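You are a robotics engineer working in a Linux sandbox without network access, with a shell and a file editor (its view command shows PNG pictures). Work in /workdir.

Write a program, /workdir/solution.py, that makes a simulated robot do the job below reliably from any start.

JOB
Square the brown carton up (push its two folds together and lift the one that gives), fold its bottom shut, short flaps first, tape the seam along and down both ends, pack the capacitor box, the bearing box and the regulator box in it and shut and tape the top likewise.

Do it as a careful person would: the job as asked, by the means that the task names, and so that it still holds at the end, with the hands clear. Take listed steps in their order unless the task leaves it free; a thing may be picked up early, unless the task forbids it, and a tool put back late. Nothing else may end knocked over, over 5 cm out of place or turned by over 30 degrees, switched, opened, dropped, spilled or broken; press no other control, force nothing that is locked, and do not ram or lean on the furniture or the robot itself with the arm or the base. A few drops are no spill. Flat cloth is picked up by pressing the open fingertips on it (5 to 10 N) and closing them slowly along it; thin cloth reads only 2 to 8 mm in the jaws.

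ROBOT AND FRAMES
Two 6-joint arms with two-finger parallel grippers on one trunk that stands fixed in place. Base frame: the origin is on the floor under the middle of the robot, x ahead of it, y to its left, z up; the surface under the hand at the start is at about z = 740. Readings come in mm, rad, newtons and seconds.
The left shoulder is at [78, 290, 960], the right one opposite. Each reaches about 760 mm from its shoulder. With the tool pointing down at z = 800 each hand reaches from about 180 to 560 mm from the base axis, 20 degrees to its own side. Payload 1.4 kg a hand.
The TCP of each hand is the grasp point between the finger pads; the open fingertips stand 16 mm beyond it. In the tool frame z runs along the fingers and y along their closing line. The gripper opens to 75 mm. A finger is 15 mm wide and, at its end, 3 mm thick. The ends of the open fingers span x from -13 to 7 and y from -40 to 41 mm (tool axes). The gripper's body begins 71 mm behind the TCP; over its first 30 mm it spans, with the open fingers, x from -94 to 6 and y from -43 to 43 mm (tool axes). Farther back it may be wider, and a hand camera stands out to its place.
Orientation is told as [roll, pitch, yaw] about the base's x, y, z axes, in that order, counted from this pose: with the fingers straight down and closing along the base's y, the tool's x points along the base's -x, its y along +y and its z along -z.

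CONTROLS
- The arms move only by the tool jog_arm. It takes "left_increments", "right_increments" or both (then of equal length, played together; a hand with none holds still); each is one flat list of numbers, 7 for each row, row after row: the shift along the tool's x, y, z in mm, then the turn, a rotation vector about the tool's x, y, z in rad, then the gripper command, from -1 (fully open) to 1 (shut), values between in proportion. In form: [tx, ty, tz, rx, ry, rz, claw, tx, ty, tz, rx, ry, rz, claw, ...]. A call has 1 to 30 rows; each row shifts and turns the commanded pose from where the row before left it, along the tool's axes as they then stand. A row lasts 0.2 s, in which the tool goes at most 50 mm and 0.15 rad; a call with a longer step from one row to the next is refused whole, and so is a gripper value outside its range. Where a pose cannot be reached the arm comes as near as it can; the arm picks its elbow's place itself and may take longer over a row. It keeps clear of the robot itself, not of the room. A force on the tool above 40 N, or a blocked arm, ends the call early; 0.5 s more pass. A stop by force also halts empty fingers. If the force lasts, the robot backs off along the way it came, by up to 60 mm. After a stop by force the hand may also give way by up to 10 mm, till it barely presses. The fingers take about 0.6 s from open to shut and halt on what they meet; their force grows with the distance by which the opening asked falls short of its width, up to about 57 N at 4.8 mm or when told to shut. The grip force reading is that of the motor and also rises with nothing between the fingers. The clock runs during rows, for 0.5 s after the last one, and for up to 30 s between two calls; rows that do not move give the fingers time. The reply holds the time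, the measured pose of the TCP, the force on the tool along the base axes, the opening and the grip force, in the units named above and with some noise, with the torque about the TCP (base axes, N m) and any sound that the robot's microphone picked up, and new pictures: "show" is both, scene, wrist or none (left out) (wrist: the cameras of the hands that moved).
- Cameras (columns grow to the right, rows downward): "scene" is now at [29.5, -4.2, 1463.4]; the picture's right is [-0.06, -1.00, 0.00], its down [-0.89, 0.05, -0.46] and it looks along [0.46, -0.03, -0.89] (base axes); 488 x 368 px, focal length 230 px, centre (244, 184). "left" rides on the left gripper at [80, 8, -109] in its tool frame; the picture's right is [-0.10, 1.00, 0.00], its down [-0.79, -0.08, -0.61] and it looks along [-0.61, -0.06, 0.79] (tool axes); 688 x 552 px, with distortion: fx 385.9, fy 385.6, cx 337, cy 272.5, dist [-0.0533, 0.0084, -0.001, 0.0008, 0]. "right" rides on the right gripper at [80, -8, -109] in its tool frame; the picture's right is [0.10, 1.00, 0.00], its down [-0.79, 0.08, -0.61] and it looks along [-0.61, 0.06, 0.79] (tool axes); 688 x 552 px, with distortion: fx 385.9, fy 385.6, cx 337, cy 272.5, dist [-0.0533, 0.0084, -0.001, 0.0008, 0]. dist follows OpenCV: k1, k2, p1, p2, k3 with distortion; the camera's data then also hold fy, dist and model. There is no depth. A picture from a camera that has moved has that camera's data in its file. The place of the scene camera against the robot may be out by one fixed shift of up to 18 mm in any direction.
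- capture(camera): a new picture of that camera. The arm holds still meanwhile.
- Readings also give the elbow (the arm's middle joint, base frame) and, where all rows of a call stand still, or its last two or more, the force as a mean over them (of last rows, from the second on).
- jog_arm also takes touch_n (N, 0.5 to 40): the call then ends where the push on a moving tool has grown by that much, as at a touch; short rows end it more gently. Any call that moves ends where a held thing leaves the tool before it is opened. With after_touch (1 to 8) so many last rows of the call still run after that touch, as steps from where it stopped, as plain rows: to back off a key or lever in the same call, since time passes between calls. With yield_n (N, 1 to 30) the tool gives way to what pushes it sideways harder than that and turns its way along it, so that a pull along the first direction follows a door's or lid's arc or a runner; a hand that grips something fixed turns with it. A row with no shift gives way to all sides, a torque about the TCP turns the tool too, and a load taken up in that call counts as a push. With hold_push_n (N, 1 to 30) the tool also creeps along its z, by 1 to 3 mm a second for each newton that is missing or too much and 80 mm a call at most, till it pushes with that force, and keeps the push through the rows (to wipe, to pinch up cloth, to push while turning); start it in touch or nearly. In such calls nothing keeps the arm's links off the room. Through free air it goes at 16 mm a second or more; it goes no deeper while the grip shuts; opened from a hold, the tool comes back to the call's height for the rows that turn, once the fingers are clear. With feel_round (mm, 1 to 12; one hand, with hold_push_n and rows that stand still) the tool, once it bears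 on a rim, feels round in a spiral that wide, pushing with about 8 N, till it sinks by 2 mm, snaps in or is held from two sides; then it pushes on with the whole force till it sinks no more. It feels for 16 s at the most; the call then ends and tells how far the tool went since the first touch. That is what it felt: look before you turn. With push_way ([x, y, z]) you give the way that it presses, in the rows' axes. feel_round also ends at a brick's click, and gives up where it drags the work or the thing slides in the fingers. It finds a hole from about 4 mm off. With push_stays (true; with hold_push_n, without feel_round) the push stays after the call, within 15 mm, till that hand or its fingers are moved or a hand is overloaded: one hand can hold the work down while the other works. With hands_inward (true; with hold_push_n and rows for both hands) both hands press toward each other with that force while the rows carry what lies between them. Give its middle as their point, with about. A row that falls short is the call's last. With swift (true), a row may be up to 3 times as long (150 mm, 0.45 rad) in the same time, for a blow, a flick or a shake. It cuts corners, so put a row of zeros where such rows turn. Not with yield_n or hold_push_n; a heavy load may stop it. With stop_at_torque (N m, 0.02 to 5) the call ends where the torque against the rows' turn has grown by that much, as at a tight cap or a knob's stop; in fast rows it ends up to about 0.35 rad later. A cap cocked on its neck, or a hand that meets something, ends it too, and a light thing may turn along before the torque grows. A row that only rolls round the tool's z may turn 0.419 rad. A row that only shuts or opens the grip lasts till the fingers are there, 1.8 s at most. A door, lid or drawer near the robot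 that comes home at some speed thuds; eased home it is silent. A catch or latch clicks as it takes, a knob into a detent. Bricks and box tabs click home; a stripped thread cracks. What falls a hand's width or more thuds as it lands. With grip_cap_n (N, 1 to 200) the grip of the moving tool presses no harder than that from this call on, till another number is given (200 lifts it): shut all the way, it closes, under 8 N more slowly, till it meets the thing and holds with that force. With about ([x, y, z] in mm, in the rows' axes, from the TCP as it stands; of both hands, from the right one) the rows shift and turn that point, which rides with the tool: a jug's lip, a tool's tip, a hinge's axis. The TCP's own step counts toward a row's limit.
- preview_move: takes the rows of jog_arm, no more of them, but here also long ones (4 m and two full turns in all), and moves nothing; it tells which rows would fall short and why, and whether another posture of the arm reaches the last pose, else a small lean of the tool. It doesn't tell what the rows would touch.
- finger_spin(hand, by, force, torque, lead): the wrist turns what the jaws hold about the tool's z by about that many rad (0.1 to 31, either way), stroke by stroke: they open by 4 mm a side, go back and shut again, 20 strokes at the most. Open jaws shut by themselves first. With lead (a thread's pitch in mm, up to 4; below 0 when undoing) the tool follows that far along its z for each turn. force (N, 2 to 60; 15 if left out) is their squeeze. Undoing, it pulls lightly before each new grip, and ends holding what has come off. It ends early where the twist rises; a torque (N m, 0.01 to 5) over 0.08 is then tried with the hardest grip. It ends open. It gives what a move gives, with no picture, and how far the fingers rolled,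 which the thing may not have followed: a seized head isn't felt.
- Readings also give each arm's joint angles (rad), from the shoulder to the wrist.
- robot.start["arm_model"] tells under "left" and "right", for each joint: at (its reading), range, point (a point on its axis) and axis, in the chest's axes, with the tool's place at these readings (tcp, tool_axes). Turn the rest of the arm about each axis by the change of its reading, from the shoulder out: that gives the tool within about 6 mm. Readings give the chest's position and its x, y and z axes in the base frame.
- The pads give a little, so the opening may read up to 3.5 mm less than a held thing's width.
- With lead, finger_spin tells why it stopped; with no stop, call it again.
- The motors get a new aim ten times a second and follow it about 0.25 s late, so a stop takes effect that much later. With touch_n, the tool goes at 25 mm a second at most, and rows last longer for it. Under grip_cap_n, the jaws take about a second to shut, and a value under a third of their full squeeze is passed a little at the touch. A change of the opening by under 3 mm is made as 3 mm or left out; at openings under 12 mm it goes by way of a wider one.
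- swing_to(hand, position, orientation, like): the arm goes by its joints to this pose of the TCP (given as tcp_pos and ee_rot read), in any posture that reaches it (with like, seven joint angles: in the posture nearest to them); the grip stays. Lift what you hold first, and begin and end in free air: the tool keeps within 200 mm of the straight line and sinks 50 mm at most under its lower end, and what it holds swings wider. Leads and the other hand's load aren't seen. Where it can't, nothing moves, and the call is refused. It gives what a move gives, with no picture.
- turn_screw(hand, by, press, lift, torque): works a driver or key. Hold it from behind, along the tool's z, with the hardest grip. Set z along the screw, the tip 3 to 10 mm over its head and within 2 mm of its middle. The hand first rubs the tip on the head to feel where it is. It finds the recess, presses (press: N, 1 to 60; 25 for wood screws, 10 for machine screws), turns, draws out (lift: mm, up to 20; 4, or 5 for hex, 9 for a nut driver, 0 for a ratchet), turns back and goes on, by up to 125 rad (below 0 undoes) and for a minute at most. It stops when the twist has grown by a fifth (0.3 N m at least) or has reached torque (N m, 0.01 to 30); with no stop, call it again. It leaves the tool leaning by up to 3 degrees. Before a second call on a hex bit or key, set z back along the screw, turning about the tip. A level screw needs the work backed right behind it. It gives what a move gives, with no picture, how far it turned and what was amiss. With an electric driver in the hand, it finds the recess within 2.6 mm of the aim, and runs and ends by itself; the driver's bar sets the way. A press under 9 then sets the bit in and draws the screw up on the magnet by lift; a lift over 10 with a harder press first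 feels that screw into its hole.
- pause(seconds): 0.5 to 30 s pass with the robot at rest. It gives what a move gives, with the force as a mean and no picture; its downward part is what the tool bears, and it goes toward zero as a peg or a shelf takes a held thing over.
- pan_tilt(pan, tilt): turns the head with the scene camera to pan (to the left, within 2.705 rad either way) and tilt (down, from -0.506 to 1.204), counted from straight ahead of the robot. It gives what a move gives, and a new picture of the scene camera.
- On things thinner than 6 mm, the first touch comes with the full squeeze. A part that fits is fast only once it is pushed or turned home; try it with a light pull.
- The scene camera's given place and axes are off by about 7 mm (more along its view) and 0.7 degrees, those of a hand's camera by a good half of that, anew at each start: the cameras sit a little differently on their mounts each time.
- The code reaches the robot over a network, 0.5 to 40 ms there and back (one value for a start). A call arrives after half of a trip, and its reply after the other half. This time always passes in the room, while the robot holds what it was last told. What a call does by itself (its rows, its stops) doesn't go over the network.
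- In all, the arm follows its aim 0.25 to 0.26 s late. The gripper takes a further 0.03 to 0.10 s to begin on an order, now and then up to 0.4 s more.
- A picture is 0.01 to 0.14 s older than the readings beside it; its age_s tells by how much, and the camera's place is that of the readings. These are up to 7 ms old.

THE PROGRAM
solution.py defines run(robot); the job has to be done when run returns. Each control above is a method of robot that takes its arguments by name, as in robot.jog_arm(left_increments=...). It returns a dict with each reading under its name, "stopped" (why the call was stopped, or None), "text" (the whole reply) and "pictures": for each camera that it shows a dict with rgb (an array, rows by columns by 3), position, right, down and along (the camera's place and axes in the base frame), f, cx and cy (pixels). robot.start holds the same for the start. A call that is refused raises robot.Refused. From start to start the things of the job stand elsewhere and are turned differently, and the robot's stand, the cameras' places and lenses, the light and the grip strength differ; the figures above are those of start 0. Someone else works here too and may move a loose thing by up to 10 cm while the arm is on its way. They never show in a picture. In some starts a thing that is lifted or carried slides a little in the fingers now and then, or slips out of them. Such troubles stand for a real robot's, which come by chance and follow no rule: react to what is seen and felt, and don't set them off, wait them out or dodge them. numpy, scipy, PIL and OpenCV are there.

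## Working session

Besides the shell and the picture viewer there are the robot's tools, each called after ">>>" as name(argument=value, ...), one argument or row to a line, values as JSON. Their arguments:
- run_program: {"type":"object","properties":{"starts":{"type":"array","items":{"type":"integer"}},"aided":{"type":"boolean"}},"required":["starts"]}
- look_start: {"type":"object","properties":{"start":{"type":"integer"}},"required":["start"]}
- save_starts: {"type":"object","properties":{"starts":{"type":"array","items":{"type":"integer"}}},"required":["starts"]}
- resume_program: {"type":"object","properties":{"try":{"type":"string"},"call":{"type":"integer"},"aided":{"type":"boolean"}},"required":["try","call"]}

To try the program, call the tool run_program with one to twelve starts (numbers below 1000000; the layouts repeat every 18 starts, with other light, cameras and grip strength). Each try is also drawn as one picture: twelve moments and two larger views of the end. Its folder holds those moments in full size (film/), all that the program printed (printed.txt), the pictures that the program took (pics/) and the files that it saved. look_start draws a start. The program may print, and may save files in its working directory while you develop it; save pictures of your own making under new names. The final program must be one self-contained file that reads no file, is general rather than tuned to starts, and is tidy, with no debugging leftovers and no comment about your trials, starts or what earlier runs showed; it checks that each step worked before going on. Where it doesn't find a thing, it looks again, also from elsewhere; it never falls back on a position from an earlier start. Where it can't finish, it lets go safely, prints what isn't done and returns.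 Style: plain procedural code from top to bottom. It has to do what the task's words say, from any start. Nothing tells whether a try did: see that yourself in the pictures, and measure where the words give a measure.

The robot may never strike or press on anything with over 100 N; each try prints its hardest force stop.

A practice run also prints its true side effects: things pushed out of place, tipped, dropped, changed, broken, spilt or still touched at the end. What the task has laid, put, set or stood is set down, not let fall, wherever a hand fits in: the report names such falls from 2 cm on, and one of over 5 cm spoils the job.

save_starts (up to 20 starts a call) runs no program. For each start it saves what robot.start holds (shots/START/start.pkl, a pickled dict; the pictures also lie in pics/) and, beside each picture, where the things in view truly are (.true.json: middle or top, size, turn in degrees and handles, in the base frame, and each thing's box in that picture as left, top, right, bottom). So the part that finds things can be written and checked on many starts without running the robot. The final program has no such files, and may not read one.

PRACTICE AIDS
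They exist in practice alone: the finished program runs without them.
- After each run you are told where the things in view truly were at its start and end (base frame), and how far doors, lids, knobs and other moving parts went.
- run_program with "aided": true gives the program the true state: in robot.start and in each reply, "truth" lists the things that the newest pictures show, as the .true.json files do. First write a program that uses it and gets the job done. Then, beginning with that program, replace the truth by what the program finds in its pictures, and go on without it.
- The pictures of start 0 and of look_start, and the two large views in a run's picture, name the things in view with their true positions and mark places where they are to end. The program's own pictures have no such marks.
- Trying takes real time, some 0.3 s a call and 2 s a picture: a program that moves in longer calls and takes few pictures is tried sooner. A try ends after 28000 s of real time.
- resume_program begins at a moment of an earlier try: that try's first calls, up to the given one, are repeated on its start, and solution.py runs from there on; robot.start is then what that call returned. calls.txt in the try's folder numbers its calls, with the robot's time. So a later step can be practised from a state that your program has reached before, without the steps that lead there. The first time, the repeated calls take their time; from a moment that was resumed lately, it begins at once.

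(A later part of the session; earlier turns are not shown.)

```bash
cd /workdir; ./s 118 | grep -v "snap, rip'\]\| tape \[\|== put\|leant\| v .* box" | cut -c1-200
```

```text
#### 118_start112
 333 !! what was held slipped out of the fingers | w=87 [369 -16 792] yaw -80 cap [-3 -27 -54] 5/0
 485 !! what was held slipped out of the fingers | w=87 tl=91 [364 -8 792] yaw -89
 627 == end t=920 real=1173 | w=87 tl=91 [433 -68 792] yaw -88
#### 118_start113
 607 == end t=884 real=1192 | w=87 tl=95 [436 -67 792] yaw -85
#### 118_start114
 594 == end t=868 real=1190 | w=87 tl=95 [434 -71 792] yaw -89
#### 118_start115
 571 == end t=843 real=1155 | w=87 tl=95 [434 -70 792] yaw -88
#### 118_start116
 ## 638 ['heard: snap, rip, snap']
 669 == end t=1000 real=1329
#### 118_start117
 ## 551 ['heard: snap, rip, snap, rip, snap']
 582 == end t=848 real=1161 | w=88 tl=95 [436 -71 792] yaw -89
#### 118_start118
 ## 522 ['heard: snap, rip, snap']
 553 == end t=812 real=1113 | w=88 [434 -77 792] yaw -90
#### 118_start119
 240 !! the long flaps did not shut | w=87 bb=90 bf=87 bl=95 br=90 [405 -258 866] yaw -56
 358 !! the carton was moved | w=87 [360 -34 792] yaw -92
 ## 645 ['heard: snap, rip, snap']
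 676 == end t=1019 real=1310 | w=87 tl=95 [425 -69 792] yaw -87
#### 118_start120
 603 == end t=875 real=1212 | w=88 [436 -83 792] yaw -90
#### 118_start121
 268 !! what was held slipped out of the fingers | w=87 bb=90 bf=90 bl=95 [426 -248 866] yaw -52
 309 !! the right hand cannot reach [337 -462 911] | w=87 bb=90 bf=90 bl=95 br=92 [426 -248 866] yaw -52
 725 == end t=1078 real=1416 | w=87 tl=95 [437 -69 792] yaw -86
#### 118_start122
 ## 201 ["right hand out of reach, approached as far as the arm can: row 1 (row 1: the arm can't take that pose from this posture; short by 0.0 mm and 0.052 rad)"]
 389 !! what was held slipped out of the fingers | w=87 bl=93 [366 -24 792] yaw -84 cap [7 -27 -55] -2/6
 ## 648 ['heard: snap, rip, snap']
 681 == end t=999 real=1302 | w=87 tl=95 [433 -71 792] yaw -87
#### 118_start123
 595 == end t=878 real=1183 | w=87 tl=96 [432 -73 792] yaw -87
```

```bash
cd /workdir/src; grep -h "folded right\| edge " ../runs/118_start*/log.txt | awk '/edge/{e=$3; getline; printf "%s->%s  ", e, $4}'; echo; ../l 118.116 | grep "folded\| edge " | cut -c1-110; for s in 117 119 115; do ../l 118.$s | sed -n '/== tape the top/,$p' | grep " roll " | head -7 | cut -c1-170; done; ../l 118.121 | grep -v "v carton\| roll " | sed -n '/^ 268/,/^ 34[0-9]/p' | cut -c1-150
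```

```text
-2->163  -6->153  4->32  2->177  0->174  8->45  9->158  3->22  1->171  9->176  1->29  5->168  6->36  4->175  2->29  -1->175  1->30  1->153  0->153  
 87 edge 8 | w=82 bf=-4 [361 -35 872] yaw -92 tilt [1 -87 3]
 104 folded right 45 5 | w=88 bf=-12 br=46 tb=5 tf=-3 [377 -15 866] yaw -89
 121 edge 9 | w=82 bf=-3 br=23 [363 -30 871] yaw -91 tilt [-0 -87 3]
 135 folded right 158 5 | w=86 bf=-8 br=143 [368 -25 867] yaw -90
 163 folded left 177 5 | w=94 bf=-9 bl=169 br=79 [372 -13 867] yaw -91
 191 folded right 186 9 | w=87 bf=-6 bl=88 br=171 [364 -23 872] yaw -91 tilt [0 -85 5]
 465 folded right 180 5 | w=87 tb=-7 tr=169 [363 -10 792] yaw -90 cap [15 -28 -57] -0/4 reg [-17 -23 1] -2/4 b
 496 folded left 136 5 | w=87 tb=-9 tl=128 tr=89 [369 -12 792] yaw -90 cap [13 -28 -57] -0/4 reg [-18 -23 1] -
 524 folded left 178 5 | w=87 tb=-8 tl=169 tr=89 [373 -10 794] yaw -89 cap [12 -29 -57] -1/4 reg [-16 -24 0] 0
 512 roll [155 -58 -10 0 0] [-1 -1 -10] [411 -261] roller [157 -0 -45] lean -9 true [154 4 -40]
 513 roll [155 -58 -10 0 0] [-1 -1 -11] [411 -261] roller [156 -2 -56] lean -9 true [152 4 -51]
 514 roll [120 -58 -10 -4 0] [-1 -1 -6] heard: rip [411 -261] roller [125 -1 -66] lean -9 true [127 3 -61]
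 515 roll [120 -58 -10 -4 0] [-1 -1 -3] heard: rip [411 -261] roller [125 -0 -63] lean -9 true [127 1 -58]
 516 roll [121 -40 -10 -6 0] [-1 -1 2] heard: snap, rip [411 -261] roller [122 -1 -47] lean -10 true [126 2 -42]
 517 roll [121 -40 -10 -6 0] [-1 -1 3] heard: snap, ripheard: rip [411 -261] roller [122 -1 -42] lean -10 true [129 1 -39]
 518 roll [121 -18 -6 -2 0] [-1 -1 -0] heard: rip [411 -261] roller [126 -2 -13] lean -5 true [126 -1 -7]
 606 roll [155 -58 -10 0 0] [-7 -3 -11] [405 -260] roller [163 12 -43] lean -8 true [159 9 -38]
 607 roll [155 -58 -10 0 0] [-8 -5 -11] [405 -260] roller [156 9 -57] lean -9 true [152 4 -53]
 608 roll [120 -58 -10 -4 0] [-8 -5 -9] heard: rip [405 -260] roller [129 9 -62] lean -7 true [129 5 -58]
 609 roll [121 -40 -10 -6 0] [-8 -5 -3] heard: snap, rip [405 -260] roller [126 7 -49] lean -9 true [127 3 -45]
 610 roll [121 -40 -10 -6 0] [-8 -5 -2] heard: snap, ripheard: rip [405 -260] roller [126 7 -42] lean -9 true [127 3 -38]
 611 roll [121 -18 -6 -2 0] [-8 -5 -6] heard: rip [405 -260] roller [130 7 -12] lean -4 true [127 4 -8]
 612 roll [121 -18 -6 -2 0] [-8 -6 -8] heard: rip [405 -260] roller [130 7 -15] lean -4 true [128 3 -11]
 496 roll [155 -58 -10 0 0] [-3 -4 -10] [416 -258] roller [159 2 -44] lean -9 true [152 4 -43]
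 497 roll [155 -58 -10 0 0] [-3 -6 -12] [416 -258] roller [155 -1 -55] lean -9 true [145 3 -53]
 498 roll [120 -58 -10 -4 0] [-3 -6 -7] heard: rip [416 -258] roller [133 -4 -65] lean -8 true [129 -2 -65]
 499 roll [120 -58 -10 -4 0] [-3 -5 -3] heard: rip [416 -258] roller [132 -4 -64] lean -8 true [127 -1 -63]
 500 roll [120 -58 -10 -4 0] [-3 -5 -1] heard: rip [416 -258] roller [132 -4 -61] lean -7 true [128 1 -60]
 501 roll [121 -40 -10 -6 0] [-3 -5 -1] heard: snap, rip [416 -258] roller [129 -5 -40] lean -9 true [128 -1 -39]
 502 roll [121 -18 -6 -2 0] [-3 -5 -3] heard: rip [416 -258] roller [133 -2 -15] lean -5 true [129 -1 -16]
 268 !! what was held slipped out of the fingers | w=87 bb=90 bf=90 bl=95 [426 -248 866] yaw -52
 287 offset tape gun right [5 5 -7] [1 -7 1] 0.94 [426 -248]
 296 offset tape gun right [4 -3 -2] [-1 -4 3] 0.59 [426 -247]
 305 offset tape gun right [-3 6 -2] [-1 -4 1] 0.65 [426 -248]
 309 !! the right hand cannot reach [337 -462 911] | w=87 bb=90 bf=90 bl=95 br=92 [426 -248 866] yaw -52
 326 offset tape gun right [7 2 -2] [1 -3 1] 0.69 [426 -247]
 335 offset tape gun right [11 -0 -5] [-3 -4 2] 0.66 [426 -247]
 338 gun held [-2 -2 -3]
 343 shade 0.0 | w=87 bb=90 bf=90 bl=95 [426 -247 866] yaw -52
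```

View /workdir/runs/118_start117/film.png

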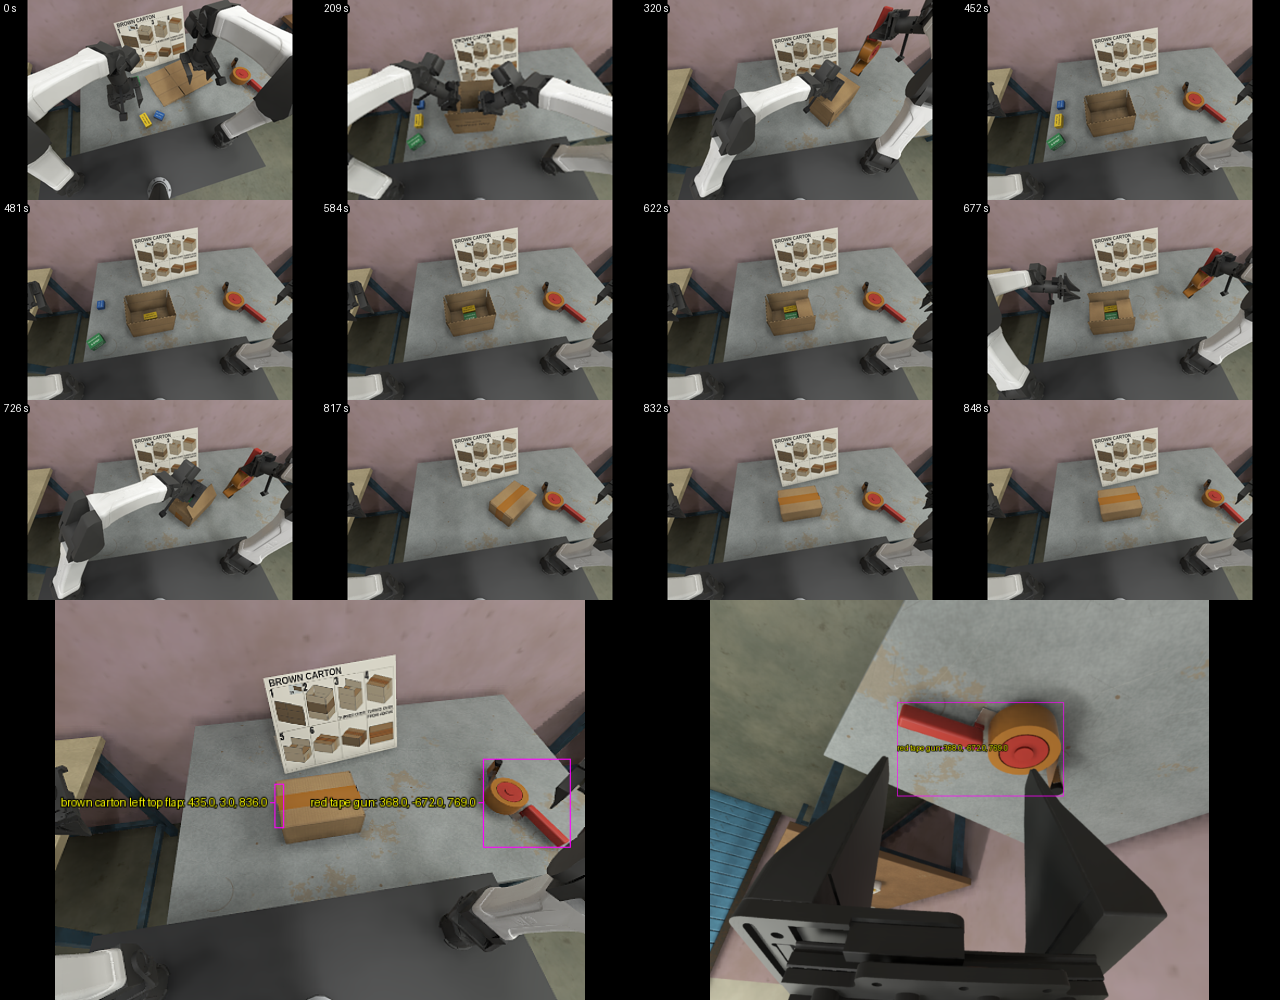

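```bash
cd /workdir; ls; ls src; wc -l src/*.py; cat src/mkfinal
```

```text
__pycache__
dev
kin0.py
l
pics
runs
s
shots
solution.py
src
start0
tab.py
a_base.py
b_look.py
c_job.py
d_run.py
devwrap.py
dry.py
fl
mk
mkfinal
rel
rl
sub
tr
util.py
vt.py
   327 src/a_base.py
   408 src/b_look.py
  1004 src/c_job.py
    24 src/d_run.py
   196 src/devwrap.py
    84 src/dry.py
    11 src/util.py
    39 src/vt.py
  2093 total
#!/bin/bash
cd /workdir/src
cat a_base.py b_look.py c_job.py d_run.py | grep -v '^ *note(' | sed 's/except RuntimeError as trouble:  # noted/except RuntimeError:/' > ../solution.py
python3 -m pyflakes ../solution.py 2>/dev/null; python3 -c "import ast;ast.parse(open('/workdir/solution.py').read())"; grep -n "note(\|truth\|DEV" ../solution.py; wc ../solution.py
```

```bash
cd /workdir/src; cat a_base.py d_run.py
```

```text
"""Squares up a flat carton, shuts and tapes its bottom, packs three boxes and shuts and tapes its top.

Lengths are in mm, forces in N, moments in N m. A hand's pose is (fingertip position, tool axes).
"""
import itertools
import re
from functools import partial

import cv2
import numpy as np
from scipy.optimize import least_squares, minimize
from scipy.spatial.transform import Rotation

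X, Y, Z = np.eye(3)
rad = np.radians
TABLE = 740.0

SIDE = {"left": 1.0, "right": -1.0}
DOWN = np.diag([-1.0, 1.0, -1.0])
AHEAD = np.array([[0.0, 0, 1], [0, 1, 0], [-1, 0, 0]])
TIP = 16 * Z
JOINT_LOW = np.array([-2.583, -1.535, 0.035, -1.535, 0.035, -2.059])
JOINT_HIGH = np.array([3.019, 2.059, 3.054, 1.535, 3.106, 2.059])
JOINT_STIFFNESS = np.array([80.0, 80, 80, 10, 10, 10])
TRUNK, AROUND_TRUNK = (870 * Z, 0, (316, 820, 23)), (800 * Z, 0, (366, 870, 100))
SHOULDER_PLATE = np.array([(165, 415, 882), (165, -415, 882), (-100, -415, 882), (-100, 415, 882)])

LENGTH, WIDTH, HEIGHT, FLAP, BOARD = 220.0, 150.0, 100.6, 76.8, 3.5
SHUT = dict.fromkeys(("near", "far", "left", "right"), 90.0)
KEPT_FOLD, LOCKING_FOLD, CREASED = 0.52, 65.0, 43.0
BOXES = {"capacitor box": (75, 36, 36), "regulator box": (70, 50, 45), "bearing box": (50, 40, 28)}
PACKING_SIDE = {"capacitor box": 1, "bearing box": -1, "regulator box": 0}
BOX_GRIP = 10
STOCK_EDGE = 262.0
HOLD_BACK, PUSH_RADIUS, PINCH_DEPTH = 45.0, 62.0, 19.0
WORK_PLACE = np.array([365, -20, TABLE])
TURNING_SITE = {"at": np.array([435, -70, TABLE]), "yaw": rad(-90)}
FAR_CREASE_SITE = {"at": np.array([420, -190, TABLE]), "yaw": rad(-83)}
TAPE_SITE = {"at": np.array([404, -260, TABLE]), "yaw": rad(-55)}
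PACK_YAW = rad(-72)

GUN_HALF, GUN_WEIGHT = 29.0, 5.5
GUN_REST = np.array([385, -540, TABLE + GUN_HALF]), rad(30)
GUN_ROLLING_SITE = np.array([420, -500, TABLE + GUN_HALF]), rad(-29)
ROLLER, GUN_BALANCE = np.array([141.5, -50.5, 0]), np.array([10.0, -10, -3])
GUN_HANDLE, GUN_HUB = np.array([-88.0, -17, 0]), np.array([33, 7.5, 0])
GUN_LIES = Rotation.from_euler("zx", ((0, 0), (6.4, 90), (0, 180), (-21, -90), (49, -90)), degrees=True).as_matrix()
GUN_GRASP = np.array([-42.0, -17, -20]), Rotation.from_euler("xy", (180, -20), degrees=True).as_matrix()

# Hue, its spread and the least saturation, with the table taken as white.
COLOURS = {"card": (31, 11, 0.22), "tape": (29, 10, 0.54), "red": (2, 14, 0.42), "capacitor box": (50, 11, 0.36),
           "bearing box": (218, 25, 0.28), "regulator box": (137, 35, 0.2)}
GLOSSY = "bearing box", "regulator box"
LIGHT_IN_CARTON = np.float32((1.09, 1, 0.84))

state = {}


# ---------------------------------------------------------------- geometry

def vec(*values):
    return np.array(values, float)


def unit(v):
    return v / np.linalg.norm(v)


def turn(rotation_vector):
    return cv2.Rodrigues(np.asarray(rotation_vector, float))[0]


def turn_between(a, b):
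    return Rotation.from_matrix(a.T @ b).as_rotvec()


def blend(a, b, degrees):
    """Direction a, turned toward the direction b that is square to it."""
    return a * np.cos(rad(degrees)) + b * np.sin(rad(degrees))


def axes(z, x):
    z = unit(z)
    x = unit(x - z * (z @ x))
    return np.column_stack([x, np.cross(z, x), z])


def shifted(pose, shift):
    return pose[0] + shift, pose[1]


def heading(R):
    return np.arctan2(R[1, 0], R[0, 0])


def wrapped(angle, period=2 * np.pi):
    return (angle + period / 2) % period - period / 2


# ---------------------------------------------------------------- the arms

def arm_chain(hand, q):
    """Place and axes of each link from the shoulder out, and last those of the fingertip."""
    side = SIDE[hand]
    turns = (-side * q[0] * Z, q[1] * Y, (q[2] - np.pi / 2) * Y, q[3] * Y,
             side * (q[4] - np.pi / 2) * Z, -side * q[5] * X)
    links = ((20, 0, 0), (0, 0, 264), (245, 0, 60), (74, 0, 0), (0, 0, 0), (182.3, 0, -44))
    p, R, chain = vec(60, 300 * side, 960), np.eye(3), []
    for joint, link in zip(turns, links):
        R = R @ turn(joint)
        chain.append((p, R))
        p = p + R @ link
    return chain + [(p, R @ AHEAD)]


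def solve_arm(hand, pose):
    """Joint angles for a pose, and how far they are inside their ranges (below 0: out of reach)."""
    side = SIDE[hand]
    wrist = pose[0] - pose[1] @ (44, 0, 182.3) - (60, 300 * side, 960)
    azimuth = np.arctan2(wrist[1], wrist[0])
    M = turn(-azimuth * Z) @ pose[1] @ AHEAD.T
    yaw = np.arcsin(np.clip(M[1, 0], -1, 1))
    pitch = np.arctan2(-M[2, 0], M[0, 0])
    roll = np.arctan2(-M[1, 2], M[1, 1])
    out = np.hypot(wrist[0], wrist[1]) - 20 - 74 * np.cos(pitch)
    up = wrist[2] + 74 * np.sin(pitch)
    upper, fore, span = 264.0, np.hypot(245, 60), np.hypot(out, up)
    bend = np.arccos(np.clip((span ** 2 - upper ** 2 - fore ** 2) / (2 * upper * fore), -1, 1))
    shoulder = np.arctan2(out, up) - np.arctan2(fore * np.sin(bend), upper + fore * np.cos(bend))
    elbow = bend + np.arctan2(60, 245)
    q = vec(-side * azimuth, shoulder, elbow, pitch - shoulder - elbow + np.pi / 2,
            np.pi / 2 + side * yaw, -side * roll)
    return q, min((q - JOINT_LOW).min(), (JOINT_HIGH - q).min(), (upper + fore - span) / 100)


def outward(hand, place):
    """The level way from a shoulder to a place."""
    return (place - (60, 300 * SIDE[hand], 0)) * (1, 1, 0)


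def reachable(hand, pose, margin=0.08):
    return solve_arm(hand, pose)[1] > margin and clearance(hand_spheres(hand, pose, 75), *TRUNK) > 150 * margin


def leaned_into_reach(hand, pose, force=0 * Z):
    """The pose with the tool leaned outward, or inward, as little as lets the hand exert the force there."""
    across = unit(np.cross(outward(hand, pose[0]), Z))
    for margin, degrees in itertools.product((0.12, 0.02, -0.1), sorted(range(-60, 61, 2), key=abs)):
        leaned = pose[0], turn(rad(degrees) * across) @ pose[1]
        if reachable(hand, leaned, margin) and solve_arm(hand, loaded(hand, leaned, force))[1] > margin - 0.08:
            return leaned
    raise RuntimeError(f"the {hand} hand cannot reach {pose[0].round()}")


def within_ranges(hand, pose):
    """The pose, or the nearest one to it where a joint would just pass its end."""
    q, margin = solve_arm(hand, pose)
    require(margin > -0.2, f"the {hand} hand cannot reach {pose[0].round()}")
    return pose if margin > 0.01 else arm_chain(hand, np.clip(q, JOINT_LOW + 0.01, JOINT_HIGH - 0.01))[-1]


def loaded(hand, pose, force, at=None, moment=(0, 0, 0)):
    """The aim at which the soft joints hold the pose while exerting a force and a moment."""
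    q = solve_arm(hand, pose)[0]
    at = pose[0] if at is None else at
    side = SIDE[hand]
    torques = [(R @ axis) @ (np.cross(at - p, force) / 1000 + moment)
               for (p, R), axis in zip(arm_chain(hand, q), (-side * Z, Y, Y, Y, side * Z, -side * X))]
    return arm_chain(hand, q + torques / JOINT_STIFFNESS)[-1]


def hand_spheres(hand, pose, opening):
    """Rows of x, y, z and radius that fill the fingers, the gripper's body and its camera."""
    y = 8 * SIDE[hand]
    parts = [np.linspace((-44, 0, -182, 31), (-44, 0, -121, 31), 3),
             np.linspace((0, y, -131, 7), (75, y, -131, 7), 7), [(86, y, -133, 17)]]
    parts += [np.linspace((-79, row, -102, 16), (-9, row, -102, 16), 4) for row in (-28, 0, 28)]
    for finger, t in itertools.product((-1, 1), np.linspace(0, 1, 9)):
        r = 2 + 11 * t
        rest = finger * (opening / 2 + r), -2 - 75 * t, r
        parts.append(np.linspace((7 - r - 15 * t, *rest), (r - 13 - 65 * t, *rest), 4))
    spheres = np.vstack(parts)
    return np.c_[pose[0] + spheres[:, :3] @ pose[1].T, spheres[:, 3]]


def arm_spheres(hand, q, opening):
    _, (shoulder, _), (elbow, fore), (pitch, link), (wrist, _), _, pose = arm_chain(hand, q)
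    knee = elbow + fore @ (50, 0, 58)
    links = ((shoulder, elbow, 42, 7), (elbow, knee, 50, 3), (knee, pitch, 38, 7),
             (pitch, wrist, 33, 3), (wrist, wrist + 60 * link[:, 2], 33, 3))
    return np.vstack([np.linspace((*a, r), (*b, r), n) for a, b, r, n in links]
                     + [hand_spheres(hand, pose, opening)])


def clearance(spheres, place, yaw, size):
    """The least distance of the spheres from a block that stands at a place."""
    local = (spheres[:, :3] - place - size[2] / 2 * Z) @ turn(yaw * Z)
    return (np.linalg.norm(np.maximum(np.abs(local) - np.divide(size, 2), 0), axis=1) - spheres[:, 3]).min()


# ---------------------------------------------------------------- moving

def ask(control, **arguments):
    try:
        reply = getattr(state["robot"], control)(**arguments)
    except state["robot"].Refused as refusal:
        raise RuntimeError(f"a call was refused ({refusal})") from refusal
    state["reading"].update({name: value for name, value in reply.items() if name != "pictures"})
    return reply


def pose_of(hand):
    reading = state["reading"]
    R = Rotation.from_euler("xyz", reading[hand + "_ee_rot"]).as_matrix() @ DOWN
    return reading[hand + "_tcp_pos"] + R @ TIP, R


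def gap_of(hand):
    return state["reading"][hand + "_finger_gap"]


def cut_into_rows(paths, step, spin):
    """For each hand the pose at the end of each row; the hands pass their n-th poses together."""
    rows = {hand: [state["aim"][hand]] for hand in paths}
    for i in range(max(map(len, paths.values()))):
        legs = {}
        for hand, path in paths.items():
            (p, R), goal = rows[hand][-1], within_ranges(hand, path[min(i, len(path) - 1)])
            legs[hand] = p, R, goal[0] - p, turn_between(R, goal[1])
        count = 1 + int(max(max(np.linalg.norm(way) / step, np.linalg.norm(twist) / spin)
                            for _, _, way, twist in legs.values()))
        for hand, (p, R, way, twist) in legs.items():
            rows[hand] += [(p + way * t, R @ turn(twist * t)) for t in np.arange(1, count + 1) / count]
    return {hand: [within_ranges(hand, pose) for pose in poses[1:]] for hand, poses in rows.items()}


def increments(hand, poses):
    numbers = []
    for (p, R), (to, Q) in zip([state["aim"][hand]] + poses, poses):
        numbers += [*R.T @ (to - Q @ TIP - p + R @ TIP), *turn_between(R, Q), 1 - state["opening"][hand] / 37.5]
    return [float(number) for number in numbers]


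def move(paths, step=45.0, spin=0.145, opening=None, **options):
    """Takes each named hand through its list of poses. Returns what was heard on the way."""
    if opening is not None:
        state["opening"].update(dict.fromkeys(paths, opening))
        state["holding"] -= set(paths)
    rows = cut_into_rows(paths, step, spin)
    heard = ""
    while any(rows.values()):
        reply = ask("jog_arm", **{hand + "_increments": increments(hand, rows[hand][:30]) for hand in rows}, **options)
        heard += " ".join(line for line in reply["text"].split("\n") if "heard" in line)
        stopped, short = reply["stopped"], "out of reach" in reply["text"]
        done = int(re.search(r"row (\d+)", stopped or reply["text"])[1]) if stopped or short else 30
        for hand in rows:
            state["aim"][hand] = pose_of(hand) if stopped else rows[hand][:done][-1]
        state["astray"].update(SIDE if stopped or short else ())
        require(not short or "short by 0.0 mm" in reply["text"], "a move fell short")
        require(not stopped or "left the tool" in stopped, f"a move was stopped ({stopped})")
        lost = {hand for hand in state["holding"] if gap_of(hand) < 1}
        state["holding"] -= lost
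        require(lost.isdisjoint(rows), "what was held slipped out of the fingers")
        rows = cut_into_rows({hand: poses[done - bool(stopped):] for hand, poses in rows.items()}, step, spin)
    return heard


def restore_aim(hand):
    """A move that falls short leaves the robot's commanded pose off the program's aim; this sets it there again."""
    if hand in state["astray"]:
        tip, R = state["aim"][hand]
        ask("swing_to", hand=hand, position=(tip - R @ TIP).tolist(),
            orientation=Rotation.from_matrix(R @ DOWN).as_euler("xyz").tolist())
        state["astray"].remove(hand)


def route(hand, *goals):
    """Poses through free air from the present aim by way of the goals, with all joints turning evenly."""
    path, q = [], solve_arm(hand, state["aim"][hand])[0]
    for goal in goals:
        end = solve_arm(hand, within_ranges(hand, goal))[0]
        probe = [arm_chain(hand, angles)[-1] for angles in np.linspace(q, end, 9)]
        count = 1 + int(8 * max(max(np.linalg.norm(b[0] - a[0]) / 43, np.linalg.norm(turn_between(a[1], b[1])) / 0.139)
                                for a, b in zip(probe, probe[1:])))
        path += [arm_chain(hand, angles)[-1] for angles in np.linspace(q, end, count + 1)[1:]]
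        q = end
    return path


def settle(hand, pose, tolerance=2.5):
    """Makes up for the joints' friction until the hand reads the pose, or something is in its way."""
    limit = 20
    while tolerance < np.linalg.norm(pose[0] - pose_of(hand)[0]) < limit:
        error = pose[0] - pose_of(hand)[0]
        move({hand: [shifted(state["aim"][hand], error)]})
        limit = 0.8 * np.linalg.norm(error)


def grip(hand, opening, **options):
    move({hand: [state["aim"][hand]]}, opening=opening, **options)
    return gap_of(hand)


def take_hold(hand, thing, width, force=200, leeway=8):
    require(abs(grip(hand, 0, grip_cap_n=force) - width) < min(0.75 * width, leeway), f"the {thing} was missed")
    state["holding"].add(hand)


def raised(hand, azimuth, reach):
    swing = turn(rad(azimuth) * Z)
    return leaned_into_reach(hand, (vec(60, 300 * SIDE[hand], 1000) + reach * swing @ X, swing @ turn(-0.3 * Y) @ DOWN))


def aside(hand):
    """A pose beside the work, out of the head camera's way."""
    return raised(hand, 20 if hand == "left" else -55, 275)


def step_aside(*hands):
    move({hand: route(hand, aside(hand)) for hand in hands})
    for hand in hands:
        restore_aim(hand)


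def require(condition, failure):
    if not condition:
        raise RuntimeError(failure)


def give_up():
    """Leaves the hands empty and clear, and the tape gun where it was found."""
    try:
        attempt(let_go)
        if "right" in state["holding"]:
            attempt(rest_gun)
        if "gun home" in state:
            attempt(return_gun)
    except RuntimeError as trouble:
        print(f"Not everything could be put away: {trouble}.")


def run(robot):
    begin(robot)
    for done, (_, step, *arguments) in enumerate(STEPS):
        try:
            attempt(step, *arguments)
        except RuntimeError as trouble:
            print(f"Stopped because {trouble}. Not done: {'; '.join(name for name, *_ in STEPS[done:])}.")
            give_up()
            return
    print("The carton is packed, shut and taped.")
```

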